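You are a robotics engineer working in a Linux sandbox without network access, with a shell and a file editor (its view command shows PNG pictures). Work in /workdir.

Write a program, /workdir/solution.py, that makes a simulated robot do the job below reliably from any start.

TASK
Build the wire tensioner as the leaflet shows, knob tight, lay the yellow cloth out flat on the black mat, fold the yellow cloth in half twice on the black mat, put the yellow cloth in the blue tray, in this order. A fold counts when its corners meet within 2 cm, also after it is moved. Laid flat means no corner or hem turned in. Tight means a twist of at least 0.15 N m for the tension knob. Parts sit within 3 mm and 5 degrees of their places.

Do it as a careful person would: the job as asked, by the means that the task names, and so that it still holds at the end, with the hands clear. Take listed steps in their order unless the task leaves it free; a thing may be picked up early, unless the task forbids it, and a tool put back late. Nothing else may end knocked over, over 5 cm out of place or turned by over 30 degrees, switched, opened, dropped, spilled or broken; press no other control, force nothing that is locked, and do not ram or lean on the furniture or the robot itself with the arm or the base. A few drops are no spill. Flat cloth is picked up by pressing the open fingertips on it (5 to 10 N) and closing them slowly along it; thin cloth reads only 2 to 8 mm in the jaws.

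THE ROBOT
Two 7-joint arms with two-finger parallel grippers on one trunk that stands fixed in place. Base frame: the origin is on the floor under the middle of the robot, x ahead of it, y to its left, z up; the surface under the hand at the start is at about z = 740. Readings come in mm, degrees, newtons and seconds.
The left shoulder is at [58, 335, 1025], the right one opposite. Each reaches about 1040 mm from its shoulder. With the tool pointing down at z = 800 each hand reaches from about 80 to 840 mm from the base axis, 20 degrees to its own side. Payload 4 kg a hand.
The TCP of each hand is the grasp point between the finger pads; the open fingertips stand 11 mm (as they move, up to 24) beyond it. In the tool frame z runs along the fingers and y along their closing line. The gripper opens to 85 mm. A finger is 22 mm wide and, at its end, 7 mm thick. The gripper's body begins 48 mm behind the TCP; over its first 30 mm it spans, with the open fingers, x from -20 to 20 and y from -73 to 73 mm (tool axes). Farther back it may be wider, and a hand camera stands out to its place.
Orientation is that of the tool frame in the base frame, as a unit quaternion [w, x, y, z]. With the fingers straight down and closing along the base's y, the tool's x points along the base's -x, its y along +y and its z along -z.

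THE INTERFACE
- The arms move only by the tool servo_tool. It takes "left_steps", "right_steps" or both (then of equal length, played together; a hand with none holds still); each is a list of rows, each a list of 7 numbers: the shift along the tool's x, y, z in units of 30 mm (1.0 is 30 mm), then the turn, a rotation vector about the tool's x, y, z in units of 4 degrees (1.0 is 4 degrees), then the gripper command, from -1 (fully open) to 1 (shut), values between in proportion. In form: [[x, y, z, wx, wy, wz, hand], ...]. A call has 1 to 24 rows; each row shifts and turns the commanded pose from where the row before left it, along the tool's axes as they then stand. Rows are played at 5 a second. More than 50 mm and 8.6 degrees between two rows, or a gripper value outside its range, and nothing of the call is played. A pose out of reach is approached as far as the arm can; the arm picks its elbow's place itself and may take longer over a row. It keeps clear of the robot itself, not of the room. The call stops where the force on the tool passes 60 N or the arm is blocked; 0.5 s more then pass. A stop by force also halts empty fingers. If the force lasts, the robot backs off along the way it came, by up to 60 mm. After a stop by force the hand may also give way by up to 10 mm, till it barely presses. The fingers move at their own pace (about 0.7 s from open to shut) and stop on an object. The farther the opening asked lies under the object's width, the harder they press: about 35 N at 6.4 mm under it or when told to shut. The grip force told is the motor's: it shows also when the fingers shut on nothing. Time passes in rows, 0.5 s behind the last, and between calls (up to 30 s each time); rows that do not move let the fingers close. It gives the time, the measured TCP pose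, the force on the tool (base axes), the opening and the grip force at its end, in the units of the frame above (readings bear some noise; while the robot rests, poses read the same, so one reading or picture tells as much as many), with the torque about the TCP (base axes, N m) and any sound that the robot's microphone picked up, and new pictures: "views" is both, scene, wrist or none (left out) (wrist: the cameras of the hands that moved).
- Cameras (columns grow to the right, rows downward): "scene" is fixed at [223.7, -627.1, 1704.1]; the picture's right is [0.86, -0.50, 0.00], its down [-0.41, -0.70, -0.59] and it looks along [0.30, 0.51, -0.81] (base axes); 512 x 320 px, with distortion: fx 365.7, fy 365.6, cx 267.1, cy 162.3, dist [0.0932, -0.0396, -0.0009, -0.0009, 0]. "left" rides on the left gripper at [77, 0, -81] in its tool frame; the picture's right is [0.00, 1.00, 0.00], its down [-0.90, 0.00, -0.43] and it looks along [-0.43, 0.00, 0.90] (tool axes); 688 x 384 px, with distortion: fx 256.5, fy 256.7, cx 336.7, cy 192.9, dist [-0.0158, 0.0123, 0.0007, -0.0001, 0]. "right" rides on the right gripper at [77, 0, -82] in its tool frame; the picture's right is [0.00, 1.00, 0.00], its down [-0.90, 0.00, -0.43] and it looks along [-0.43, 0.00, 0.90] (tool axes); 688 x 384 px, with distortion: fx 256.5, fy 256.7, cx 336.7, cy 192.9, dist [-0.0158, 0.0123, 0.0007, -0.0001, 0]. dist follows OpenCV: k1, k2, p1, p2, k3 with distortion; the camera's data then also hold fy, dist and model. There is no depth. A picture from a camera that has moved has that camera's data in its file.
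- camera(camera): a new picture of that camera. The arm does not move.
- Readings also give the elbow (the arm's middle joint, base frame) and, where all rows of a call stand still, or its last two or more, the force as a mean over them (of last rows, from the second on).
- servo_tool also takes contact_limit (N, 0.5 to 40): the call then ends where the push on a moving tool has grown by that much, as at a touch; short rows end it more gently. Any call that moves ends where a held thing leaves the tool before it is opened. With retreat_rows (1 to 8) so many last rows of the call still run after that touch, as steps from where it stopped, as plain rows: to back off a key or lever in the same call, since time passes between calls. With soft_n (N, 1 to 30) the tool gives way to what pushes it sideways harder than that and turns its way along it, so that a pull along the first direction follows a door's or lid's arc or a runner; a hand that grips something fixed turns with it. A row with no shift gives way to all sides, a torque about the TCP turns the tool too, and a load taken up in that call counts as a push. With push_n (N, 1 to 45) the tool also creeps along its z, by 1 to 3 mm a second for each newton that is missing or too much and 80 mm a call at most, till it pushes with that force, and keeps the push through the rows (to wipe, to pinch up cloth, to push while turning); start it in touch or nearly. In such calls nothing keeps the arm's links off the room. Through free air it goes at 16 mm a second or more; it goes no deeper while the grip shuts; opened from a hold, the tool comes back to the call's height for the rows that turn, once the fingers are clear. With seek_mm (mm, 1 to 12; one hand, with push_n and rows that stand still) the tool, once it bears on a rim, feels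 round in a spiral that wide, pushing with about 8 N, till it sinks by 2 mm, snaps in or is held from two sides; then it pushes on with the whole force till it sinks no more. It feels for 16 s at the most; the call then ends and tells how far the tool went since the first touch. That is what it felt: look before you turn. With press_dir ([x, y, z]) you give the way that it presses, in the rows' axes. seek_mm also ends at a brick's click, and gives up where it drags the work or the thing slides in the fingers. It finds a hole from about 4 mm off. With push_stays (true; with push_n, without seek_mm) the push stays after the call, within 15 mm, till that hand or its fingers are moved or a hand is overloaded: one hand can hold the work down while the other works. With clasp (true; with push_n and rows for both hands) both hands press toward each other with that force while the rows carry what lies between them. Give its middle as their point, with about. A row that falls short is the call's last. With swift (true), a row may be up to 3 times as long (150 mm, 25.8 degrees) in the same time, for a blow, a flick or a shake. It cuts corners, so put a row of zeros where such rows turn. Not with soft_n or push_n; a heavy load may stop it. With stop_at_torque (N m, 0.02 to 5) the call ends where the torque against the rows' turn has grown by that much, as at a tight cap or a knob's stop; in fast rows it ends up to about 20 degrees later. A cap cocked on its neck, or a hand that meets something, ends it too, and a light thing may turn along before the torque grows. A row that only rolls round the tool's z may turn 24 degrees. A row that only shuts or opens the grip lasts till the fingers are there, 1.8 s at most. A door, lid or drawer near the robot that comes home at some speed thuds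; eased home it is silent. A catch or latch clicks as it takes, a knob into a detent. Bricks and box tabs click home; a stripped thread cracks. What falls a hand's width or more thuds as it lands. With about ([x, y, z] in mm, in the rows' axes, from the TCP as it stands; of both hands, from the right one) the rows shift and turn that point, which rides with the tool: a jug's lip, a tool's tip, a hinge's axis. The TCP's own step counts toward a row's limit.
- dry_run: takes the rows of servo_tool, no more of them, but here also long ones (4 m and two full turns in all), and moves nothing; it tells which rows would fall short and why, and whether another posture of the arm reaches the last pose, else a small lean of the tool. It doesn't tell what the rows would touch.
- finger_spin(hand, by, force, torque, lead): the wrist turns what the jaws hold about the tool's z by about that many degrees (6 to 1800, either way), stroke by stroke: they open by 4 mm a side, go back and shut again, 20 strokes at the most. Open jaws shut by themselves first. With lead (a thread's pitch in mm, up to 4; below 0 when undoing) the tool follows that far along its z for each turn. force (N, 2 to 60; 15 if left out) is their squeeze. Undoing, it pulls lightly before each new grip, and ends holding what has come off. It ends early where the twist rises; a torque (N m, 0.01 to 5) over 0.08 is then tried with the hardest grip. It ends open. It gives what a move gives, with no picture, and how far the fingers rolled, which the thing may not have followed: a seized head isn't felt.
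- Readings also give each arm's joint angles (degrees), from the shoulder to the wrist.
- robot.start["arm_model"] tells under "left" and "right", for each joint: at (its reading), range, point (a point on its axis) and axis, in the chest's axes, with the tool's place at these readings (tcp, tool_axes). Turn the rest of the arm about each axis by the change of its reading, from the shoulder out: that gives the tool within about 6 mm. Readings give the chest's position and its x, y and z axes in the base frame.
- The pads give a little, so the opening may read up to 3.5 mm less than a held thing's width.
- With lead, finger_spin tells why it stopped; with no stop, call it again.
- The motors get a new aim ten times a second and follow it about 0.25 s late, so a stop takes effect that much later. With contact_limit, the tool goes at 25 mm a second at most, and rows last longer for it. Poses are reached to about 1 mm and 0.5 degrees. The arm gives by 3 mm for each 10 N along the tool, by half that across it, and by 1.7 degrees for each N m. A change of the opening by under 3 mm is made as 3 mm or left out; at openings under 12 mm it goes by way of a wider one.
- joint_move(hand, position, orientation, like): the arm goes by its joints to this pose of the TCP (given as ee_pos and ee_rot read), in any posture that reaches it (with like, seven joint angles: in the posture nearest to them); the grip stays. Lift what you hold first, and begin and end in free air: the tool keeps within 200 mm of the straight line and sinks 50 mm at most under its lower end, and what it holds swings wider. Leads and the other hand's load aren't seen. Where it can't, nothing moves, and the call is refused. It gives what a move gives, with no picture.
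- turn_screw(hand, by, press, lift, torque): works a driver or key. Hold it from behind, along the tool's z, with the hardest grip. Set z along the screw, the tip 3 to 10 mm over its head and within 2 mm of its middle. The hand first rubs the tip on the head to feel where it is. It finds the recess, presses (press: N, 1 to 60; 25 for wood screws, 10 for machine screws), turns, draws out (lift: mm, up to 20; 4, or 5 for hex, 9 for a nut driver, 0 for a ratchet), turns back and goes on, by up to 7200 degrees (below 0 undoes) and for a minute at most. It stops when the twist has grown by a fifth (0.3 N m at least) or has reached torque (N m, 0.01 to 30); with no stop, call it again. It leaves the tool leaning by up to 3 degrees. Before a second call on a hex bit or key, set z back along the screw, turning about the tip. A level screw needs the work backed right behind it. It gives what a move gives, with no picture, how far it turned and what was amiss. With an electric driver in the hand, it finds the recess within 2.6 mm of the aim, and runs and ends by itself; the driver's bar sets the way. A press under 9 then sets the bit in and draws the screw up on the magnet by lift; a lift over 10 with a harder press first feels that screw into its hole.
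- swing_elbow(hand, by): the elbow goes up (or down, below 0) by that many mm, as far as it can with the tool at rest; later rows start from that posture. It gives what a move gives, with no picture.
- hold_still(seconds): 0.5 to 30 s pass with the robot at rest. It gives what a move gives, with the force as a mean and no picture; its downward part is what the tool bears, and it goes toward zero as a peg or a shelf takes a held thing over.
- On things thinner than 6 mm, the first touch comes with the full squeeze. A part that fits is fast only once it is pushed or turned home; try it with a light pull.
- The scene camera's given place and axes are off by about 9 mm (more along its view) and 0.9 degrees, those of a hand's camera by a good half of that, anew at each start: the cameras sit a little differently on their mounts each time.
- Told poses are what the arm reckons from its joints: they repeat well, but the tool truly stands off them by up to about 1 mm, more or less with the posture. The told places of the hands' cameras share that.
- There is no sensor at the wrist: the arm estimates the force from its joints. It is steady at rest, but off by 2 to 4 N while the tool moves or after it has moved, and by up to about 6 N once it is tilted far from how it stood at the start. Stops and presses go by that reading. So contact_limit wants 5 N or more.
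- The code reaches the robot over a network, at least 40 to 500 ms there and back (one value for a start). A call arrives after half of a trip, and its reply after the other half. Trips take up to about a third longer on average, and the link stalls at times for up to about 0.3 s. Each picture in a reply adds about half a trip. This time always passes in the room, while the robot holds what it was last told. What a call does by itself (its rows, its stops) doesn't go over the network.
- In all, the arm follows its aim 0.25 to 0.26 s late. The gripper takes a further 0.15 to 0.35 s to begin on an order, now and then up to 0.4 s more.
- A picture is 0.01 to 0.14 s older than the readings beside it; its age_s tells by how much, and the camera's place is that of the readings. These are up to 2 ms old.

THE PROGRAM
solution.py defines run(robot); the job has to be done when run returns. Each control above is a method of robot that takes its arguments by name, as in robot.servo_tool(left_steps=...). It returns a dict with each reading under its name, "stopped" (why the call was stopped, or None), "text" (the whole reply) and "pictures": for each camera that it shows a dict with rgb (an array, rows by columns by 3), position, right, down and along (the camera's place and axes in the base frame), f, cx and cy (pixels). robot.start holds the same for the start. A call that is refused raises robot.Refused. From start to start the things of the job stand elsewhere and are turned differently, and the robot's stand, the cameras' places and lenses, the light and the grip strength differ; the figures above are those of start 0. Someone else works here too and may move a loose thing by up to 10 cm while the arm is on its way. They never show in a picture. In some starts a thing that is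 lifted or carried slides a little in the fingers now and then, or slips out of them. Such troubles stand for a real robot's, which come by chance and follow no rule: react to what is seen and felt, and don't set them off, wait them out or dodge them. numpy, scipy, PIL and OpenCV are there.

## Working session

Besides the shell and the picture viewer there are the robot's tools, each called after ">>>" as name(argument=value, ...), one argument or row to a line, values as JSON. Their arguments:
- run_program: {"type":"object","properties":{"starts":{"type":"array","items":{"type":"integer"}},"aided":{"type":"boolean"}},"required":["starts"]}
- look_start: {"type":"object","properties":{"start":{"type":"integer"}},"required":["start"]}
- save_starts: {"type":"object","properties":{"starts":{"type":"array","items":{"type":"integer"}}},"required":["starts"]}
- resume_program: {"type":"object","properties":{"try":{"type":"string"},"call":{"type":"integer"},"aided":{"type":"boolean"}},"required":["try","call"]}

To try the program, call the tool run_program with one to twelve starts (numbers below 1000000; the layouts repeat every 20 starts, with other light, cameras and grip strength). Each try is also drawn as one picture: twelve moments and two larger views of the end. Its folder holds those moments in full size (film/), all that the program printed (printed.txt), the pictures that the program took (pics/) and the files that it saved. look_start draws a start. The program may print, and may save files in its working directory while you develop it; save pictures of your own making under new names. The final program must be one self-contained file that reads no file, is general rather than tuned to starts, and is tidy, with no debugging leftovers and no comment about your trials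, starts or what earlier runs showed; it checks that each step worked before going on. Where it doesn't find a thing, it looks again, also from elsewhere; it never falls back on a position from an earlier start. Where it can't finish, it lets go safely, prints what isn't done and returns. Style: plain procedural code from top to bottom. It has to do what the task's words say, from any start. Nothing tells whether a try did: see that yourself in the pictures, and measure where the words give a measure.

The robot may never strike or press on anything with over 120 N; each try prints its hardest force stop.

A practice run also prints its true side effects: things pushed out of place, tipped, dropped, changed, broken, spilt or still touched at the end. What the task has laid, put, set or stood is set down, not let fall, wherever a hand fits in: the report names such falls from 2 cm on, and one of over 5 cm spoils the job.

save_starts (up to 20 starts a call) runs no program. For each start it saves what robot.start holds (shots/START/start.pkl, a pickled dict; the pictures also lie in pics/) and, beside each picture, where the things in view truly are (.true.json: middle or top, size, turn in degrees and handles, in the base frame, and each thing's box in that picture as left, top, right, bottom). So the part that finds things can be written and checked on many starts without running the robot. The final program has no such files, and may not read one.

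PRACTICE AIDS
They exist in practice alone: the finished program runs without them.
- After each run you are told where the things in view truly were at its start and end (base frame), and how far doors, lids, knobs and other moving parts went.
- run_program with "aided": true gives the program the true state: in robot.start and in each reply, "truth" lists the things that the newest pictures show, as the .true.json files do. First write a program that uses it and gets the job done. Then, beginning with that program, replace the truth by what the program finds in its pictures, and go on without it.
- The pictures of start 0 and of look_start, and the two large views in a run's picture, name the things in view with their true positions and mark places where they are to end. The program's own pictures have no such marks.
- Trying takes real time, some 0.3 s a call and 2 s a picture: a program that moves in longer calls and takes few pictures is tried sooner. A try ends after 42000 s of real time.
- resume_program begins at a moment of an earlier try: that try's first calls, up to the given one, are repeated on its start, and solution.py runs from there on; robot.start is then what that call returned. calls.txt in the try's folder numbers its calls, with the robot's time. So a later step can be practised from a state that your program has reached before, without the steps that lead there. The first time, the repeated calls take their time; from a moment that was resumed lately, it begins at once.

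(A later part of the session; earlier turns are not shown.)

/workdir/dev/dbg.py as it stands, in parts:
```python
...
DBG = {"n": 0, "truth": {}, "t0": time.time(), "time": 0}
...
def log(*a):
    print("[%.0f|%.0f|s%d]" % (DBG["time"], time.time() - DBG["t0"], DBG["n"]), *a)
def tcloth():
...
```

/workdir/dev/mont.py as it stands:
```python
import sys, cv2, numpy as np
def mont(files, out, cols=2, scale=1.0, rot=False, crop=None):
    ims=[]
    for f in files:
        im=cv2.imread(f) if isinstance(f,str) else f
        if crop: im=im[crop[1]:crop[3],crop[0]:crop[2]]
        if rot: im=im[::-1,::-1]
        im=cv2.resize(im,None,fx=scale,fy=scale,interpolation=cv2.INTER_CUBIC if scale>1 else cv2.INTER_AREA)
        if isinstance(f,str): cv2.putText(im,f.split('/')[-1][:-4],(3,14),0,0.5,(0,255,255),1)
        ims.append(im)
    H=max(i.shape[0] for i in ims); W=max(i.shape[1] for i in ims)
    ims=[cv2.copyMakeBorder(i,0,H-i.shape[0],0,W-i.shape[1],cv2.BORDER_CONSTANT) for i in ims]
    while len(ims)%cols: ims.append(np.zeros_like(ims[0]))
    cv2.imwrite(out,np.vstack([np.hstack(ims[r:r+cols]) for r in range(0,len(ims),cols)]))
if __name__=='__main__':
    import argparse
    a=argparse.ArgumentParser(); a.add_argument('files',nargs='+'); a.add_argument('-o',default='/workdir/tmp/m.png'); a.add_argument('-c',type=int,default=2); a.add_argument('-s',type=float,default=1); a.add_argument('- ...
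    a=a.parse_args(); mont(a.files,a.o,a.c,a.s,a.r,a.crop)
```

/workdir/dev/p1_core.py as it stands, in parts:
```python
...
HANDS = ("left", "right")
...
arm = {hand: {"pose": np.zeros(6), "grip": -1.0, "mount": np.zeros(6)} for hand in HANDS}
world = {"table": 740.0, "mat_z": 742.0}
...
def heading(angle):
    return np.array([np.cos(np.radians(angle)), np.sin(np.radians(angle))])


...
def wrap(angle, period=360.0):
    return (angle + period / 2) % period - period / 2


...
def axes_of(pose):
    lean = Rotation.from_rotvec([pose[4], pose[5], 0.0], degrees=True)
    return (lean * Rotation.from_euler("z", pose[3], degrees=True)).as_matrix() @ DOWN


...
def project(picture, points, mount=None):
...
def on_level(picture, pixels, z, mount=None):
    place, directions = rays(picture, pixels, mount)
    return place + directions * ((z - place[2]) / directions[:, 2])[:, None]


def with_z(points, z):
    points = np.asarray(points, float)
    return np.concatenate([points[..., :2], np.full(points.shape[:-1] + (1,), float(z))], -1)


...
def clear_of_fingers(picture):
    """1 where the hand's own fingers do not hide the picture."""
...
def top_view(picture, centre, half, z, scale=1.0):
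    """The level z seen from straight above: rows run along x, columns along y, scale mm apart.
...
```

>>> run_program(
  starts=[9,14,2,11],
  aided=true,
)

```text
start 9: the program ran to its end; ended at 91 s after 65 calls; force stops 0; side effects: none; picture: runs/006_start9/film.png
truly, at the start (base frame, mm): tensioner foot middle [307.0, -328.0, 793.0], turned -114.0 degrees; pressure disc middle [574.0, -379.0, 744.0], turned -83.0 degrees; felt pad middle [567.0, -441.0, 745.0], turned 128.0 degrees; felt pad middle [344.0, -442.0, 745.0], turned 28.0 degrees; pressure disc middle [482.0, -363.0, 744.0], turned -120.0 degrees; buffer sleeve middle [570.0, -521.0, 751.0], turned -25.0 degrees; thrust collar middle [432.0, -520.0, 744.0], turned 115.0 degrees; tension knob middle [344.0, -547.0, 748.0], turned 75.0 degrees; yellow cloth middle [635.0, 286.0, 760.0], its own corners [[691.0, 345.0, 781.0], [583.0, 381.0, 745.0], [553.0, 231.0, 776.0], [666.0, 198.0, 745.0]], 24% lying open; black mat top [445.0, -50.0, 742.0], turned -90.0 degrees; tray top [368.0, 315.0, 744.0], turned -93.0 degrees; blue tray middle [368.0, 315.0, 752.0], turned -93.0 degrees; white tub middle [634.0, 287.0, 760.0], turned -102.0 degrees
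truly, at the end (base frame, mm): tensioner foot middle [307.0, -328.0, 793.0], turned -114.0 degrees; pressure disc middle [574.0, -379.0, 744.0], turned -83.0 degrees; felt pad middle [567.0, -441.0, 745.0], turned 128.0 degrees; felt pad middle [344.0, -442.0, 745.0], turned 28.0 degrees; pressure disc middle [482.0, -363.0, 744.0], turned -120.0 degrees; buffer sleeve middle [570.0, -521.0, 751.0], turned -25.0 degrees; thrust collar middle [432.0, -520.0, 744.0], turned 115.0 degrees; tension knob middle [344.0, -547.0, 748.0], turned 75.0 degrees; yellow cloth middle [635.0, 286.0, 760.0], its own corners [[691.0, 345.0, 781.0], [583.0, 381.0, 745.0], [553.0, 231.0, 776.0], [666.0, 198.0, 745.0]], 24% lying open; black mat top [445.0, -50.0, 742.0], turned -90.0 degrees; tray top [368.0, 315.0, 744.0], turned -93.0 degrees; blue tray middle [368.0, 315.0, 752.0], turned -93.0 degrees; white tub middle [634.0, 287.0, 760.0], turned -102.0 degrees
[3|2|s0] left [ 380.2  430.5 1060.    90.    -0.2    0.1] [-50.7   6.3 -36.6  98.6   3.7  76.5 103.4]
[11|8|s0] right [ 380.  -430.3 1059.7  -89.7   -0.1   -0.1] [-52.9   6.3 -39.1  98.9   4.1  76.1 103.3]
[14|10|s1] True [ 522.9   88.2 1097.6   60.3  -16.8    9.9] [ -4.2  38.8 -48.   55.4   8.3  94.1  84.2]
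[16|12|s2] True [445.5 -31.1 900.3  29.9  -0.2  -0.3] [ 19.4  44.3 -43.6  81.2  31.6  66.8  83. ]
[19|14|s3] True [444.2 -29.4 900.7 120.3  -0.3   0.2] [ 30.8  38.6 -20.6  81.8  14.1  62.    5.9]
[22|16|s4] True [445.  -30.1 899.2 209.8  -0.1  -0.1] [ 44.6  36.7   2.9  82.5  -2.   60.6 -71.2]
[24|18|s5] True [445.9 -30.1 899.8 280.1   0.1   0.2] [  55.1   37.8   21.    82.3  -14.5   62.8 -131.5]
[25|20|s6] True [445.1 -29.5 809.6 280.    0.1   0.2] [  53.4   44.7   17.9   87.9  -16.5   50.3 -129.7]
[28|22|s7] True [445.1 -30.1 810.7 189.8   0.   -0.1] [ 39.9  44.1  -5.3  87.5   5.   48.5 -56.8]
[31|24|s8] True [445.5 -29.9 809.5 100.   -0.   -0.6] [ 26.4  47.7 -28.9  87.3  27.5  51.8  15.5]
[36|28|s8] 741.7
[43|33|s10] True [ 522.4  -88.4 1097.   -59.9   17.     9.9] [ -4.3  38.6 -47.7  55.9   7.9  93.7  84.9]
[45|34|s11] True [444.5 -28.7 901.4 -30.    0.3   0.1] [ 11.2  40.1 -45.   89.6  30.6  63.   86.5]
[48|37|s12] True [ 444.9  -30.1  900.3 -120.     0.2    0.1] [ 24.1  34.2 -21.4  90.2  13.7  58.1  10.7]
[51|39|s13] True [ 445.1  -29.5  899.9 -210.3   -0.1   -0.1] [ 39.6  32.2   2.6  90.8  -1.4  57.  -66.9]
[53|40|s14] True [ 445.1  -30.4  900.  -280.1   -0.    -0.2] [  51.2   32.9   20.8   91.5  -13.    57.9 -126.6]
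[54|41|s15] True [ 444.6  -29.9  809.9 -279.8    0.1    0.4] [  48.1   40.7   16.5   96.4  -15.5   45.4 -124.2]
[57|43|s16] True [ 445.1  -30.2  809.5 -189.5   -0.1   -0.2] [ 33.5  40.5  -6.9  96.1   6.8  43.7 -53.2]
[60|46|s17] True [ 445.2  -30.1  809.9 -100.2    0.1   -0.2] [ 18.5  44.6 -31.2  95.6  29.4  47.9  17.3]
[65|49|s17] 741.4000000000001
[69|52|s19] True [ 355.9 -374.8  970.3  -89.8   15.2    0.1] [-63.7  12.9 -47.7 114.   -5.7  61.7 109.3]
[71|54|s20] True [ 534.7 -373.5  971.   -90.3   15.    -0. ] [-39.3  34.8 -41.5  83.7   7.8  69.7  90.2]
[73|55|s21] True [ 535.1 -564.3  971.4  -89.8   15.3   -0.1] [-51.5  44.5 -38.3  64.7  11.5  83.4 109.2]
[74|57|s22] True [ 355.2 -562.6  972.5  -90.    14.9    0.1] [-76.3  27.5 -43.7  95.4   6.8  73.  122.2]
[78|59|s23] pressure disc True
[80|61|s24] felt pad True
[81|62|s25] buffer sleeve True
[83|64|s26] thrust collar True
[84|65|s27] tension knob True

start 14: the program ran to its end; ended at 136 s after 68 calls; force stops 0; side effects: none; picture: runs/006_start14/film.png
truly, at the start (base frame, mm): tensioner foot middle [469.0, -342.0, 791.0], turned -137.0 degrees; pressure disc middle [577.0, -414.0, 744.0], turned 88.0 degrees; felt pad middle [513.0, -531.0, 745.0], turned 113.0 degrees; felt pad middle [735.0, -361.0, 745.0], turned 47.0 degrees; pressure disc middle [594.0, -339.0, 744.0], turned -137.0 degrees; buffer sleeve middle [679.0, -408.0, 751.0], turned -51.0 degrees; thrust collar middle [675.0, -245.0, 744.0], turned 8.0 degrees; tension knob middle [735.0, -263.0, 748.0], turned -120.0 degrees; yellow cloth middle [756.0, 369.0, 760.0], its own corners [[794.0, 441.0, 781.0], [679.0, 446.0, 745.0], [692.0, 293.0, 776.0], [810.0, 292.0, 745.0]], 25% lying open; black mat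 top [595.0, 0.0, 742.0], turned -90.0 degrees; tray top [526.0, 374.0, 744.0], turned -86.0 degrees; blue tray middle [526.0, 374.0, 752.0], turned -86.0 degrees
truly, at the end (base frame, mm): tensioner foot middle [469.0, -342.0, 791.0], turned -137.0 degrees; pressure disc middle [577.0, -414.0, 744.0], turned 88.0 degrees; felt pad middle [513.0, -531.0, 745.0], turned 113.0 degrees; felt pad middle [735.0, -361.0, 745.0], turned 47.0 degrees; pressure disc middle [594.0, -339.0, 744.0], turned -137.0 degrees; buffer sleeve middle [679.0, -408.0, 751.0], turned -51.0 degrees; thrust collar middle [675.0, -245.0, 744.0], turned 8.0 degrees; tension knob middle [735.0, -263.0, 748.0], turned -120.0 degrees; yellow cloth middle [756.0, 369.0, 760.0], its own corners [[794.0, 441.0, 781.0], [679.0, 446.0, 745.0], [692.0, 293.0, 776.0], [810.0, 292.0, 745.0]], 25% lying open; black mat top [595.0, 0.0, 742.0], turned -90.0 degrees; blue tray middle [526.0, 374.0, 752.0], turned -86.0 degrees
[4|2|s0] left [ 379.9  430.1 1059.9   90.    -0.1    0.1] [-51.    6.2 -36.9  98.8   3.7  76.3 103.4]
[17|10|s0] right [ 380.3 -430.1 1060.5  -90.     0.2   -0. ] [-51.4   6.3 -37.4  98.6   3.8  76.4 103.2]
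[20|13|s1] True [ 523.6   88.4 1096.8   60.2  -16.9    9.9] [ -4.2  38.9 -47.9  55.4   8.3  94.1  84.5]
[23|16|s2] True [595.1  19.7 902.2  30.3  -0.5   0.2] [ 13.6  55.1 -41.9  56.6  33.5  78.6 101.5]
[28|18|s3] True [595.3  20.  898.9 119.9   0.5  -0.1] [ 21.2  51.1 -21.7  57.2  17.8  74.6  20. ]
[31|21|s4] True [594.7  19.3 899.5 210.1  -0.5  -0. ] [ 28.5  48.9  -3.1  58.2   2.1  72.6 -61.2]
[35|23|s5] True [594.6  20.4 900.1 279.7  -0.1  -0.1] [  35.7   48.9   13.3   58.6  -10.5   73.4 -123.6]
[37|25|s6] True [596.1  20.4 811.  280.1   0.1   0.2] [  35.7   54.8   12.9   63.8  -11.8   62.8 -122.8]
[40|27|s7] True [594.5  20.3 809.1 190.    0.1  -0.2] [ 26.1  54.8  -8.8  64.3   8.5  61.3 -45.2]
[44|30|s8] True [594.8  19.7 810.  100.2   0.1  -0.2] [ 17.8  57.8 -28.3  63.5  26.6  64.6  33.9]
[51|34|s8] 741.2
[60|40|s10] True [ 522.7  -89.5 1097.7  -59.8   17.1   10.1] [ -4.   38.5 -46.7  55.5   7.1  94.1  85.5]
[63|42|s11] True [596.   21.1 900.7 -30.3   0.3   0.2] [ 19.6  57.7 -39.4  49.3  32.5  81.4 101.2]
[67|45|s12] True [ 594.8   20.9  900.3 -120.1   -0.    -0.2] [ 25.   54.3 -22.5  50.3  18.7  78.1  17.4]
[70|47|s13] True [ 594.4   19.9  899.9 -209.9    0.2   -0.2] [ 31.8  52.3  -3.2  51.4   2.5  76.2 -64.2]
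[74|49|s14] True [ 595.3   19.6  899.9 -280.3   -0.1    0.2] [  37.7   52.6   12.2   50.8   -9.8   77.6 -128.3]
[76|51|s15] True [ 595.1   20.   809.9 -279.6   -0.1   -0.2] [  37.5   57.3   10.3   58.1   -9.2   65.2 -127.6]
[80|53|s16] True [ 596.2   20.2  810.4 -189.8   -0.1    0.1] [ 29.4  58.1  -9.   56.6   8.3  66.  -47.4]
[83|56|s17] True [ 594.    19.8  809.6 -100.3    0.    -0. ] [ 21.9  60.5 -28.5  57.1  26.7  68.   32.2]
[89|59|s17] 742.5
[94|63|s19] True [ 507.8 -323.5  970.2  -90.    15.2    0.1] [-39.8  32.2 -47.8  90.9   8.9  65.6  83.3]
[97|65|s20] True [ 684.4 -322.5  971.9  -90.    15.     0.4] [-19.6  53.9 -39.6  45.4  15.9  86.8  83.3]
[100|67|s21] True [ 684.3 -514.1  971.7  -89.8   14.9   -0.3] [-29.1  62.6 -36.8  23.   17.8 101.7 103. ]
[102|69|s22] True [ 504.8 -512.3  972.3  -90.4   14.9   -0.3] [-55.4  39.1 -45.5  78.   12.8  76.8 102.4]
[107|72|s23] pressure disc True
[110|74|s24] felt pad True
[114|76|s25] buffer sleeve True
[117|79|s26] thrust collar True
[123|83|s27] tension knob False

start 2: the program ran to its end; ended at 110 s after 65 calls; force stops 0; side effects: none; picture: runs/006_start2/film.png
truly, at the start (base frame, mm): tensioner foot middle [730.0, -352.0, 791.0], turned -84.0 degrees; pressure disc middle [565.0, -306.0, 744.0], turned -170.0 degrees; felt pad middle [549.0, -450.0, 745.0], turned -151.0 degrees; felt pad middle [720.0, -216.0, 745.0], turned -149.0 degrees; pressure disc middle [447.0, -293.0, 744.0], turned -89.0 degrees; buffer sleeve middle [615.0, -361.0, 751.0], turned -172.0 degrees; thrust collar middle [632.0, -200.0, 744.0], turned -26.0 degrees; tension knob middle [371.0, -294.0, 748.0], turned -21.0 degrees; yellow cloth middle [722.0, 377.0, 760.0], its own corners [[750.0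, 453.0, 781.0], [636.0, 443.0, 745.0], [669.0, 293.0, 776.0], [785.0, 308.0, 745.0]], 25% lying open; black mat top [545.0, 50.0, 742.0], turned -90.0 degrees; tray top [473.0, 447.0, 744.0], turned -84.0 degrees; blue tray middle [473.0, 447.0, 752.0], turned -84.0 degrees; white tub middle [720.0, 377.0, 760.0], turned -79.0 degrees
truly, at the end (base frame, mm): tensioner foot middle [730.0, -352.0, 791.0], turned -84.0 degrees; pressure disc middle [565.0, -306.0, 744.0], turned -170.0 degrees; felt pad middle [549.0, -450.0, 745.0], turned -151.0 degrees; pressure disc middle [447.0, -293.0, 744.0], turned -89.0 degrees; buffer sleeve middle [615.0, -361.0, 751.0], turned -172.0 degrees; thrust collar middle [632.0, -200.0, 744.0], turned -26.0 degrees; tension knob middle [371.0, -294.0, 748.0], turned -21.0 degrees; yellow cloth middle [722.0, 377.0, 760.0], its own corners [[750.0, 453.0, 781.0], [636.0, 443.0, 745.0], [669.0, 293.0, 776.0], [785.0, 308.0, 745.0]], 25% lying open; black mat top [545.0, 50.0, 742.0], turned -90.0 degrees; tray top [473.0, 447.0, 744.0], turned -84.0 degrees; tensioner leaflet middle [932.0, -369.0, 873.0], turned -90.0 degrees; blue tray middle [473.0, 447.0, 752.0], turned -84.0 degrees
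[3|2|s0] left [ 379.6  430.1 1059.8   90.1    0.2    0. ] [-50.4   6.  -36.3  98.9   3.7  76.2 103.3]
[6|4|s0] right [ 379.8 -430.3 1059.9  -90.2    0.2   -0.1] [-49.7   6.  -35.3  98.9   3.4  76.2 103.7]
[10|7|s1] True [ 522.5   89.4 1099.8   60.   -17.5   10.1] [ -4.8  38.7 -48.4  55.5   7.8  94.1  85. ]
[13|10|s2] True [545.8  70.4 899.5  29.8   0.3  -0.1] [  6.2  47.2 -43.5  75.4  32.8  70.   98.8]
[16|12|s3] True [545.4  69.7 899.7 120.2  -0.1   0.1] [ 16.5  41.7 -21.1  76.1  15.1  64.9  20.6]
[20|15|s4] True [544.6  68.7 899.4 209.9  -0.2  -0.2] [ 28.4  39.5   0.6  77.1  -0.6  63.2 -57.6]
[23|18|s5] True [545.2  70.3 900.  280.3   0.1   0.1] [  38.4   40.3   18.8   77.   -13.3   65.  -118.5]
[25|19|s6] True [544.7  70.2 810.5 280.2  -0.    0.2] [  37.7   46.9   17.2   82.5  -15.8   53.1 -116.3]
[29|21|s7] True [544.4  70.1 810.2 189.4   0.2  -0.2] [ 24.2  46.6  -7.2  82.2   7.   51.5 -42.9]
[32|24|s8] True [545.1  70.  810.  100.2  -0.1  -0.2] [ 12.1  50.3 -29.3  81.6  27.3  55.   31.6]
[38|28|s8] 741.6
[45|33|s10] True [ 522.8  -89.2 1097.8  -60.1   17.3    9.8] [ -3.7  37.9 -45.4  55.9   6.2  93.6  85.9]
[48|35|s11] True [545.5  70.2 900.7 -30.3  -0.1   0.3] [ 25.2  56.  -38.5  52.9  31.5  79.9  94.2]
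[52|38|s12] True [ 545.5   70.3  899.3 -119.8    0.2   -0. ] [ 31.7  52.3 -19.4  54.   15.7  75.8  12.4]
[56|40|s13] True [ 544.6   70.3  900.  -210.2    0.2   -0.2] [ 39.   50.4  -0.9  55.1   0.6  74.2 -69.9]
[59|42|s14] True [ 545.6   70.6  900.6 -280.1    0.1    0.1] [  45.4   50.9   14.8   54.7  -11.9   75.7 -133. ]
[60|44|s15] True [ 544.7   69.   809.5 -280.     0.     0.2] [  45.5   56.    14.1   61.5  -13.2   64.  -131.5]
[64|46|s16] True [ 545.6   69.9  809.6 -189.6   -0.3    0. ] [ 36.2  56.5  -7.4  60.3   7.   63.9 -53.1]
[67|48|s17] True [ 544.6   69.8  809.4 -100.    -0.2   -0.1] [ 28.4  58.7 -26.5  60.5  24.9  65.7  26.4]
[73|52|s17] 741.7
[77|55|s19] True [ 455.1 -273.9  971.4  -89.5   15.1   -0.3] [-38.2  23.8 -47.5 102.    2.7  59.4  82.7]
[79|57|s20] True [ 636.1 -273.3  971.1  -90.    15.1    0.2] [-19.8  45.6 -38.7  62.7  11.9  76.6  78.5]
[82|59|s21] True [ 634.6 -463.4  974.   -90.1   14.9    0.1] [-34.2  50.4 -37.2  51.4  13.1  87.   96.7]
[85|61|s22] True [ 455.3 -463.3  970.7  -90.2   14.9    0.1] [-57.4  30.5 -44.7  91.9   7.1  69.9 103.3]
[88|64|s23] pressure disc True
[91|65|s24] felt pad True
[93|67|s25] buffer sleeve True
[96|69|s26] thrust collar True
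[99|71|s27] tension knob True

start 11: the program ran to its end; ended at 100 s after 65 calls; force stops 0; side effects: none; picture: runs/006_start11/film.png
truly, at the start (base frame, mm): tensioner foot middle [377.0, -185.0, 793.0], turned 1.0 degrees; pressure disc middle [500.0, -486.0, 744.0], turned 14.0 degrees; felt pad middle [464.0, -330.0, 745.0], turned 40.0 degrees; felt pad middle [308.0, -296.0, 745.0], turned -94.0 degrees; pressure disc middle [470.0, -114.0, 746.0], turned 4.0 degrees; buffer sleeve middle [507.0, -191.0, 751.0], turned 63.0 degrees; thrust collar middle [348.0, -447.0, 744.0], turned 102.0 degrees; tension knob middle [540.0, -365.0, 748.0], turned 173.0 degrees; yellow cloth middle [688.0, 352.0, 760.0], its own corners [[736.0, 417.0, 781.0], [624.0, 439.0, 745.0], [613.0, 286.0, 776.0], [730.0, 268.0, 745.0]], 25% lying open; black mat top [445.0, 50.0, 742.0], turned -90.0 degrees; tray top [378.0, 431.0, 744.0], turned -87.0 degrees; white tub middle [687.0, 353.0, 760.0], turned -95.0 degrees; tensioner leaflet middle [786.0, -353.0, 873.0], turned -97.0 degrees; blue tray middle [378.0, 431.0, 752.0], turned -87.0 degrees
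truly, at the end (base frame, mm): tensioner foot middle [377.0, -185.0, 793.0], turned 1.0 degrees; pressure disc middle [500.0, -486.0, 744.0], turned 14.0 degrees; felt pad middle [464.0, -330.0, 745.0], turned 40.0 degrees; felt pad middle [308.0, -296.0, 745.0], turned -94.0 degrees; pressure disc middle [470.0, -114.0, 746.0], turned 4.0 degrees; buffer sleeve middle [507.0, -191.0, 751.0], turned 63.0 degrees; thrust collar middle [348.0, -447.0, 744.0], turned 102.0 degrees; tension knob middle [540.0, -365.0, 748.0], turned 173.0 degrees; yellow cloth middle [688.0, 352.0, 760.0], its own corners [[736.0, 417.0, 781.0], [624.0, 439.0, 745.0], [613.0, 286.0, 776.0], [730.0, 268.0, 745.0]], 25% lying open; black mat top [445.0, 50.0, 742.0], turned -90.0 degrees; tray top [378.0, 431.0, 744.0], turned -87.0 degrees; blue tray middle [378.0, 431.0, 752.0], turned -87.0 degrees; white tub middle [687.0, 353.0, 760.0], turned -95.0 degrees
[2|2|s0] left [ 379.5  430.2 1060.1   89.9   -0.2    0. ] [-52.3   6.4 -38.3  98.7   3.9  76.4 103.4]
[6|3|s0] right [ 379.7 -430.4 1060.   -90.2    0.1   -0.2] [-51.5   6.  -37.1  99.    3.5  76.  103.6]
[8|6|s1] True [ 523.1   88.4 1095.3   60.1  -16.9   10.1] [ -4.3  39.1 -48.4  55.7   8.7  93.9  84.3]
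[10|8|s2] True [445.4  69.7 900.   30.4  -0.3  -0.2] [  5.5  37.6 -45.4  94.6  29.9  60.4  89.6]
[14|10|s3] True [445.9  69.1 901.1 119.9  -0.1   0.1] [ 19.   31.8 -22.6  94.7  14.   56.3  13.7]
[17|13|s4] True [445.4  70.5 899.4 209.9   0.2   0.1] [ 34.7  29.7   1.2  95.6  -0.5  54.9 -63.2]
[20|15|s5] True [444.5  70.1 900.5 279.9  -0.1  -0.1] [  46.9   29.9   19.4   96.4  -11.7   55.5 -123.3]
[22|16|s6] True [444.6  70.4 809.6 280.   -0.2  -0. ] [  45.    38.3   16.8  101.9  -15.6   42.  -119.9]
[25|19|s7] True [445.4  69.5 809.6 190.2   0.   -0.1] [ 28.6  38.4  -8.1 100.8   7.8  41.2 -51. ]
[28|21|s8] True [444.9  70.1 809.8  99.6   0.4   0.1] [ 13.3  43.  -32.6 100.   30.8  46.4  19.5]
[34|25|s8] 741.6
[40|31|s10] True [ 522.   -88.5 1096.7  -60.    17.2   10.2] [ -3.9  38.5 -46.5  55.7   7.1  93.9  85.4]
[43|33|s11] True [446.   70.4 900.8 -29.8   0.1  -0.1] [ 25.   46.9 -41.6  74.4  31.2  69.8  82.2]
[46|35|s12] True [ 444.9   69.6  900.3 -120.2   -0.1    0.1] [ 35.7  42.  -19.2  74.8  14.   65.5   3.7]
[50|38|s13] True [ 444.    69.6  900.2 -210.1    0.3   -0.2] [ 47.9  39.8   3.6  76.3  -2.7  63.6 -74. ]
[52|40|s14] True [ 445.7   69.5  899.7 -280.1    0.    -0. ] [  57.6   41.1   21.5   76.1  -15.3   65.6 -134.7]
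[54|41|s15] True [ 444.7   70.4  810.3 -280.     0.    -0. ] [  56.2   47.5   18.4   81.5  -16.8   53.7 -133.4]
[58|43|s16] True [ 444.3   70.5  810.6 -189.5   -0.4   -0.1] [ 43.9  47.1  -4.3  80.6   4.3  52.7 -58.9]
[61|46|s17] True [ 444.7   69.4  809.  -100.     0.1    0.2] [ 30.8  50.6 -27.8  80.3  25.7  55.4  15.3]
[66|50|s17] 741.3000000000001
[70|53|s19] True [ 355.6 -274.4  970.9  -89.9   15.2   -0.2] [-40.8   7.2 -39.1 118.1 -12.7  57.2  99. ]
[73|55|s20] True [ 535.4 -273.6  970.1  -89.8   15.     0.1] [-25.5  31.7 -36.1  86.6   3.5  65.4  82.7]
[75|57|s21] True [ 534.5 -464.3  973.   -90.2   15.3    0.1] [-43.4  36.9 -33.9  76.6   5.   75.6 102.7]
[77|58|s22] True [ 354.8 -462.5  971.4  -89.9   14.8   -0.2] [-65.8  16.7 -37.6 107.6  -3.2  66.1 120.4]
[80|61|s23] pressure disc True
[82|62|s24] felt pad True
[84|64|s25] buffer sleeve True
[88|66|s26] thrust collar True
[91|69|s27] tension knob True
```

```bash
cd /workdir/dev && python3 - <<'EOF'
s=open('dbg.py').read()
s=s.replace('''    print("[%.0f|%.0f|s%d]" % (DBG["time"], time.time() - DBG["t0"], DBG["n"]), *a)''','''    with open("log.txt", "a") as f: print("[%.0f|%.0f|s%d]" % (DBG["time"], time.time() - DBG["t0"], DBG["n"]), *a, file=f)''')
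open('dbg.py','w').write(s)
EOF
cat > off.py <<'EOF'
# offline helpers: exec(open('/workdir/dev/off.py').read())
import glob, pickle, os, sys, time
sys.path.insert(0,'/workdir/dev')
for _f in sorted(glob.glob('/workdir/dev/p[0-9]*.py')): exec(compile(open(_f).read(),_f,'exec'))
from mont import mont
np.set_printoptions(precision=2, suppress=True, linewidth=200)
def log(*a): print(*a)
def load(f, state=False):
    f=f[:-4]; d=pickle.load(open(f+'.pkl','rb')); p=d['pic']; p['rgb']=np.ascontiguousarray(cv2.imread(f+'.png')[...,::-1]); p['truth']=d['truth']; p['file']=f
    if state: arm.update(d['arm']); world.update(d['world'])
    return p
def pics(run, pat, state=False): return [load(f,state) for f in sorted(glob.glob(f'/workdir/runs/{run}/s[0-9]*{pat}*.png'))]
def bgr(a): return np.ascontiguousarray(np.clip(a,0,255).astype(np.uint8)[...,::-1])
EOF
python3 - <<'EOF'
exec(open('/workdir/dev/off.py').read())
ims=[]
for r,pat in [('006_start9','l_wide'),('006_start14','r_wide'),('006_start2','r_shut'),('006_start11','r_survey'),('006_start14','r_cal'),('006_start2','r_survey')]:
    p=pics(r,pat)[-1 if 'cal' in pat else 0]
    im=bgr(p['rgb']); c,_=cv2.findContours((1-clear_of_fingers(p)).astype(np.uint8),cv2.RETR_LIST,cv2.CHAIN_APPROX_SIMPLE); cv2.drawContours(im,c,-1,(0,255,0),1); ims.append(im)
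mont(ims,'/workdir/tmp/m.png',2)
EOF
```

```text
(no output)
```

View /workdir/tmp/m.png

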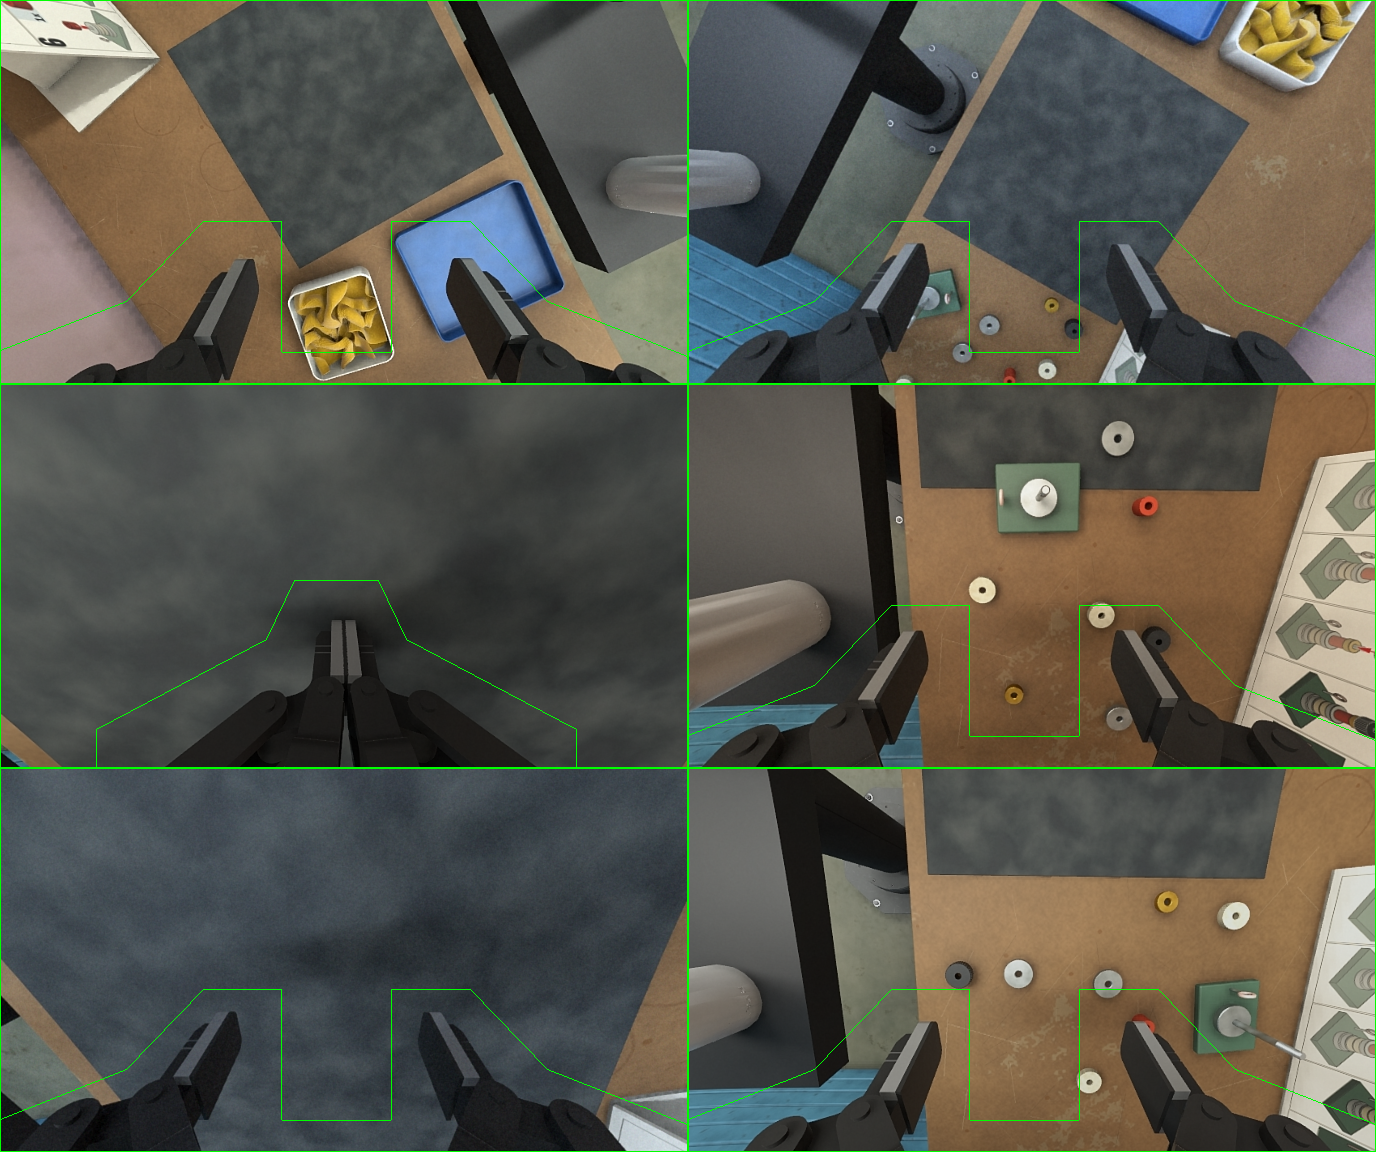

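```bash
cd /workdir/dev && ls && cat > p2_survey.py <<'EOF'


# ---------------------------------------------------------------- the mat and the cameras' mounts

def lab_of(rgb):
    return cv2.cvtColor(np.ascontiguousarray(rgb, np.float32) / 255, cv2.COLOR_RGB2Lab)


def blur(image, sigma):
    return cv2.GaussianBlur(np.asarray(image, np.float32), (0, 0), sigma)


def disc_kernel(radius):
    return cv2.getStructuringElement(cv2.MORPH_ELLIPSE, (2 * radius + 1, 2 * radius + 1))


def opened(mask, radius):
    return cv2.morphologyEx(mask.astype(np.uint8), cv2.MORPH_OPEN, disc_kernel(radius)) > 0


def closed(mask, radius):
    return cv2.morphologyEx(mask.astype(np.uint8), cv2.MORPH_CLOSE, disc_kernel(radius)) > 0


def largest(mask):
    labels, count = ndimage.label(mask)
    return labels == 1 + np.argmax(np.bincount(labels.ravel())[1:]) if count else mask


def rectangle_of(mask, origin, scale):
    """The smallest rectangle round a mask of a top view: middle, sides, and the bearing of its first side (within 45)."""
    middle, sides, angle = cv2.minAreaRect(np.argwhere(mask).astype(np.float32))
    turned = wrap(angle, 90)
    if abs(wrap(angle - turned, 180)) > 45:
        sides = sides[::-1]
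    return {"middle": origin + scale * np.array(middle), "sides": scale * (np.array(sides) + 1), "yaw": turned}


def within_rectangle(points, rectangle):
    """How deep the points lie inside a rectangle; below zero outside it."""
    offsets = np.asarray(points, float)[..., :2] - rectangle["middle"]
    along = np.stack([offsets @ heading(rectangle["yaw"]), offsets @ heading(rectangle["yaw"] + 90)], -1)
    return (rectangle["sides"] / 2 - np.abs(along)).min(-1)


def find_mat(pictures):
    """The big dark rectangle on the wooden top, or None."""
    votes = 0
    for picture in pictures:
        rgb, valid, origin = top_view(picture, (550, 0), 500, world["mat_z"], 2.0)
        rgb = blur(rgb, 1.0) + 4
        wooden = np.log(rgb[..., 0] / rgb[..., 2]) > 0.3
        dark = ~wooden & (rgb.max(-1) < 1.6 * rgb.min(-1)) & (rgb.mean(-1) < 135)
        votes = votes + valid * np.where(dark, 1, -1)
    labels, count = ndimage.label(opened(votes > 0, 12))
    for label in range(1, count + 1):
        region = ndimage.binary_fill_holes(labels == label)
        mat = rectangle_of(region, origin, 2.0)
        full = region.sum() * 4 / mat["sides"].prod()
        if full > 0.88 and 370 < mat["sides"].min() and mat["sides"].max() < 500 and mat["middle"][0] > 330:
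            return mat
    return None


def matching_spots(pictures, mount):
    """Pixels at which two pictures show the same spot of the mat's mottling."""
    views = []
    for picture in pictures:
        arm[picture["hand"]]["mount"] = mount
        rgb, valid, origin = top_view(picture, world["mat"]["middle"], 200, world["mat_z"])
        grey = np.log(rgb.mean(-1) + 8)
        views.append((blur(grey, 1.5) - blur(grey, 7), cv2.erode(valid.astype(np.uint8), disc_kernel(12)) > 0))
    matches, size, reach = [], 30, 18
    for i, j in zip(*np.triu_indices(len(pictures), 1)):
        spots = []
        for row in range(size + reach, 400 - size - reach, 38):
            for column in range(size + reach, 400 - size - reach, 38):
                near = np.s_[row - size:row + size + 1, column - size:column + size + 1]
                wide = np.s_[row - size - reach:row + size + reach + 1, column - size - reach:column + size + reach + 1]
                if not (views[i][1][near].all() and views[j][1][near].all()) or views[i][0][near].std() > 0.08:
                    continue
                fit = cv2.matchTemplate(views[j][0][wide], views[i][0][near], cv2.TM_CCOEFF_NORMED)
                a, b = np.unravel_index(fit.argmax(), fit.shape)
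                if fit[a, b] > 0.65 and 0 < min(a, b) and max(a, b) < 2 * reach:
                    shift = np.array([a + vertex(fit[a - 1:a + 2, b]), b + vertex(fit[a, b - 1:b + 2])]) - reach
                    spots.append([origin + (row, column), origin + (row, column) + shift])
        if spots:
            spots = with_z(spots, world["mat_z"])
            matches.append((i, j, project(pictures[i], spots[:, 0]), project(pictures[j], spots[:, 1])))
    return matches


def vertex(three):
    """Where the parabola through three evenly spaced values peaks, from the middle one."""
    bend = three[0] - 2 * three[1] + three[2]
    return 0.5 * (three[0] - three[2]) / bend if bend < 0 else 0.0


def fit_mount(pictures):
    """The camera's shift and turn on its mount that make all the pictures of the mat agree; and how well they do."""
    mount, spread = np.zeros(6), np.inf
    for _ in range(2):
        matches = matching_spots(pictures, mount)
        if sum(len(match[2]) for match in matches) < 30:
            return np.zeros(6), np.inf

        def errors(guess):
            apart = [on_level(pictures[i], a, world["mat_z"], guess) - on_level(pictures[j], b, world["mat_z"], guess)
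                     for i, j, a, b in matches]
            return np.concatenate([np.vstack(apart)[:, :2].ravel(), guess * [0.05, 0.05, 0.05, 0.5, 0.5, 0.5]])

        fit = least_squares(errors, mount, loss="soft_l1", f_scale=0.5)
        mount, spread = fit.x, float(np.median(np.abs(fit.fun)))
    return mount, spread
EOF
python3 - <<'EOF'
exec(open('/workdir/dev/off.py').read())
for r in ['006_start9','006_start14','006_start2','006_start11']:
    for h in HANDS: arm[h]['mount']=np.zeros(6)
    w=pics(r,'wide'); world['mat']=find_mat(w); print(r,world['mat'],w[0]['truth']['black mat'][0]['top'])
    for h in HANDS:
        P=pics(r,h[0]+'_cal'); t=time.time()
        m,s=fit_mount(P); print(h,m,round(s,2),round(time.time()-t,1))
        for sub in ([0,1,2,3],[4,5,6],[0,2,4,6],[1,3,5,6]):
            m2,s=fit_mount([P[i] for i in sub])
            q=P[6]; pt=axes_of(q['pose'])@np.array([0,0,40.])+q['pose'][:3]
            d=on_level(q,project(q,pt,m),pt[2],m2)[0]-pt
            print('   ',sub,m2,round(s,2),d[:2])
EOF
```

```text
dbg.py
e1.py
e2.py
e3.py
e4.py
e5.py
last.sh
lib0.py
mont.py
off.py
p1_core.py
006_start9 {'middle': array([441., -48.]), 'sides': array([424., 450.]), 'yaw': 0.0} [445.0, -50.0, 742.0]
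left [-3.97 -5.25  3.98 -0.11 -0.66  1.55] 0.21 0.5
    [0, 1, 2, 3] [-5.11 -6.7  19.87 -0.05 -0.22  0.73] 0.2 [ 1.37 -5.05]
    [4, 5, 6] [0. 0. 0. 0. 0. 0.] inf [-7.55  5.37]
    [0, 2, 4, 6] [0. 0. 0. 0. 0. 0.] inf [-7.55  5.37]
    [1, 3, 5, 6] [0. 0. 0. 0. 0. 0.] inf [-7.55  5.37]
right [-6.4  -0.94 -3.91 -0.13  0.88 -0.83] 0.25 0.4
    [0, 1, 2, 3] [-6.37 -1.01 -3.13 -0.12  0.84 -0.62] 0.27 [-0.14  0.25]
    [4, 5, 6] [0. 0. 0. 0. 0. 0.] inf [ 3.67 -0.84]
    [0, 2, 4, 6] [0. 0. 0. 0. 0. 0.] inf [ 3.67 -0.84]
    [1, 3, 5, 6] [0. 0. 0. 0. 0. 0.] inf [ 3.67 -0.84]
006_start14 {'middle': array([592.,  -1.]), 'sides': array([422., 444.]), 'yaw': 0.0} [595.0, 0.0, 742.0]
left [  0.65   5.7  -10.2   -0.38  -0.71   1.41] 0.19 0.5
    [0, 1, 2, 3] [-0.58  2.92  6.07 -0.47 -0.33  0.76] 0.15 [ 0.99 -4.46]
    [4, 5, 6] [0. 0. 0. 0. 0. 0.] inf [ 0.18 -8.78]
    [0, 2, 4, 6] [0. 0. 0. 0. 0. 0.] inf [ 0.18 -8.78]
    [1, 3, 5, 6] [0. 0. 0. 0. 0. 0.] inf [ 0.18 -8.78]
right [ 3.75 -0.8  -1.67 -0.28 -0.11  0.47] 0.25 0.4
    [0, 1, 2, 3] [0. 0. 0. 0. 0. 0.] inf [-3.2   0.72]
    [4, 5, 6] [0. 0. 0. 0. 0. 0.] inf [-3.2   0.72]
    [0, 2, 4, 6] [0. 0. 0. 0. 0. 0.] inf [-3.2   0.72]
    [1, 3, 5, 6] [0. 0. 0. 0. 0. 0.] inf [-3.2   0.72]
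006_start2 {'middle': array([548.,  49.]), 'sides': array([418., 436.]), 'yaw': 0.0} [545.0, 50.0, 742.0]
left [ 0.9  -3.91 -0.21 -0.2   0.55 -0.97] 0.18 0.4
    [0, 1, 2, 3] [ 0.66 -5.34  8.85 -0.29  0.63 -1.18] 0.12 [ 0.53 -3.1 ]
    [4, 5, 6] [0. 0. 0. 0. 0. 0.] inf [1.92 4.39]
    [0, 2, 4, 6] [0. 0. 0. 0. 0. 0.] inf [1.92 4.39]
    [1, 3, 5, 6] [0. 0. 0. 0. 0. 0.] inf [1.92 4.39]
right [-3.76 -4.66 -1.21 -0.32  0.31  0.21] 0.24 0.4
    [0, 1, 2, 3] [-4.24 -6.    9.98 -0.35  0.47  0.04] 0.23 [0.25 3.7 ]
    [4, 5, 6] [0. 0. 0. 0. 0. 0.] inf [ 2.26 -4.82]
    [0, 2, 4, 6] [0. 0. 0. 0. 0. 0.] inf [ 2.26 -4.82]
    [1, 3, 5, 6] [0. 0. 0. 0. 0. 0.] inf [ 2.26 -4.82]
006_start11 {'middle': array([437.08,  37.93]), 'sides': array([423.05, 448.53]), 'yaw': 1.0741698741912842} [445.0, 50.0, 742.0]
left [ 0.    3.69 -5.69 -0.63  0.55 -0.84] 0.26 0.4
    [0, 1, 2, 3] [ 0.56  1.04  9.8  -0.74  0.33 -0.26] 0.21 [ 0.96 -4.47]
    [4, 5, 6] [0. 0. 0. 0. 0. 0.] inf [ 2.74 -6.4 ]
    [0, 2, 4, 6] [0. 0. 0. 0. 0. 0.] inf [ 2.74 -6.4 ]
    [1, 3, 5, 6] [0. 0. 0. 0. 0. 0.] inf [ 2.74 -6.4 ]
right [ 1.94 -0.27  1.99  0.01  0.32  1.13] 0.21 0.4
    [0, 1, 2, 3] [0. 0. 0. 0. 0. 0.] inf [-2.49 -0.32]
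    [4, 5, 6] [0. 0. 0. 0. 0. 0.] inf [-2.49 -0.32]
    [0, 2, 4, 6] [0. 0. 0. 0. 0. 0.] inf [-2.49 -0.32]
    [1, 3, 5, 6] [0. 0. 0. 0. 0. 0.] inf [-2.49 -0.32]
```

```bash
cd /workdir/dev && python3 - <<'EOF'
s=open('p2_survey.py').read()
s=s.replace("blur(grey, 1.5) - blur(grey, 7), cv2.erode(valid.astype(np.uint8), disc_kernel(12)) > 0","blur(grey, 1.5) - blur(grey, 6), valid")
s=s.replace("matches, size, reach = [], 30, 18","matches, size, reach = [], 24, 18").replace("reach, 38)","reach, 22)")
s=s.replace("fit[a, b] > 0.65","fit[a, b] > 0.7")
open('p2_survey.py','w').write(s)
exec(open('/workdir/dev/off.py').read())
for r in ['006_start9','006_start14','006_start2','006_start11']:
    for h in HANDS: arm[h]['mount']=np.zeros(6)
    w=pics(r,'wide'); world['mat']=find_mat(w)
    for h in HANDS:
        P=pics(r,h[0]+'_cal')+pics(r,h[0]+'_wide'); t=time.time()
        m,s=fit_mount(P); print(h,m,round(s,2),round(time.time()-t,1),[len(x[2]) for x in matching_spots(P,m)])
ims=[]
for p in P[2:]:
    rgb,valid,o=top_view(p,world['mat']['middle'],200,742); g=np.log(rgb.mean(-1)+8); ims.append(bgr(np.dstack([128+(blur(g,1.5)-blur(g,6))*2000*valid]*3)))
mont(ims,'/workdir/tmp/m.png',3)
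EOF
```

```text
left [-5.38 -5.49  3.72 -0.18 -0.23  0.63] 0.21 1.6 [62, 71, 73, 32, 29, 16, 116, 66, 63, 24, 16, 27, 96, 56, 17, 37, 25, 111, 49, 28, 26, 109, 4, 9, 45, 6, 39, 40]
right [-5.56 -1.19 -4.52 -0.18  0.63 -0.39] 0.26 1.7 [71, 72, 65, 34, 22, 15, 110, 79, 65, 30, 15, 37, 112, 55, 21, 39, 24, 110, 54, 24, 29, 100, 4, 11, 43, 4, 28, 41]
left [-1.46  5.67 -9.82 -0.37 -0.05  0.17] 0.17 1.9 [71, 91, 86, 47, 32, 22, 110, 74, 76, 39, 18, 39, 93, 70, 32, 36, 39, 117, 67, 34, 45, 93, 16, 18, 46, 15, 40, 49]
right [ 2.5  -0.99 -1.96 -0.31  0.28 -0.38] 0.27 1.7 [54, 56, 53, 26, 15, 8, 66, 61, 52, 25, 9, 28, 46, 35, 11, 30, 18, 52, 49, 16, 29, 40, 3, 12, 21, 2, 18, 21]
left [ 2.14 -4.28 -1.32 -0.33  0.17 -0.19] 0.21 1.7 [68, 78, 81, 40, 34, 19, 96, 69, 70, 27, 17, 36, 80, 59, 20, 35, 32, 102, 52, 31, 34, 91, 3, 15, 39, 5, 40, 35]
right [-4.67 -4.65 -1.86 -0.33  0.53  0.18] 0.28 1.7 [81, 77, 72, 32, 24, 15, 114, 82, 68, 26, 16, 39, 110, 54, 19, 42, 31, 123, 50, 22, 31, 101, 3, 15, 47, 2, 45, 45]
left [ 1.3   3.71 -5.93 -0.63  0.18 -0.17] 0.31 1.8 [53, 72, 66, 34, 23, 12, 78, 67, 68, 30, 14, 33, 71, 58, 20, 35, 30, 79, 56, 30, 38, 78, 8, 9, 27, 10, 24, 34]
right [ 1.45 -0.59  0.28 -0.1   0.5   0.62] 0.25 1.8 [78, 78, 68, 32, 24, 17, 111, 83, 73, 28, 17, 30, 103, 58, 19, 35, 27, 113, 54, 23, 35, 104, 6, 11, 46, 6, 39, 36]
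```

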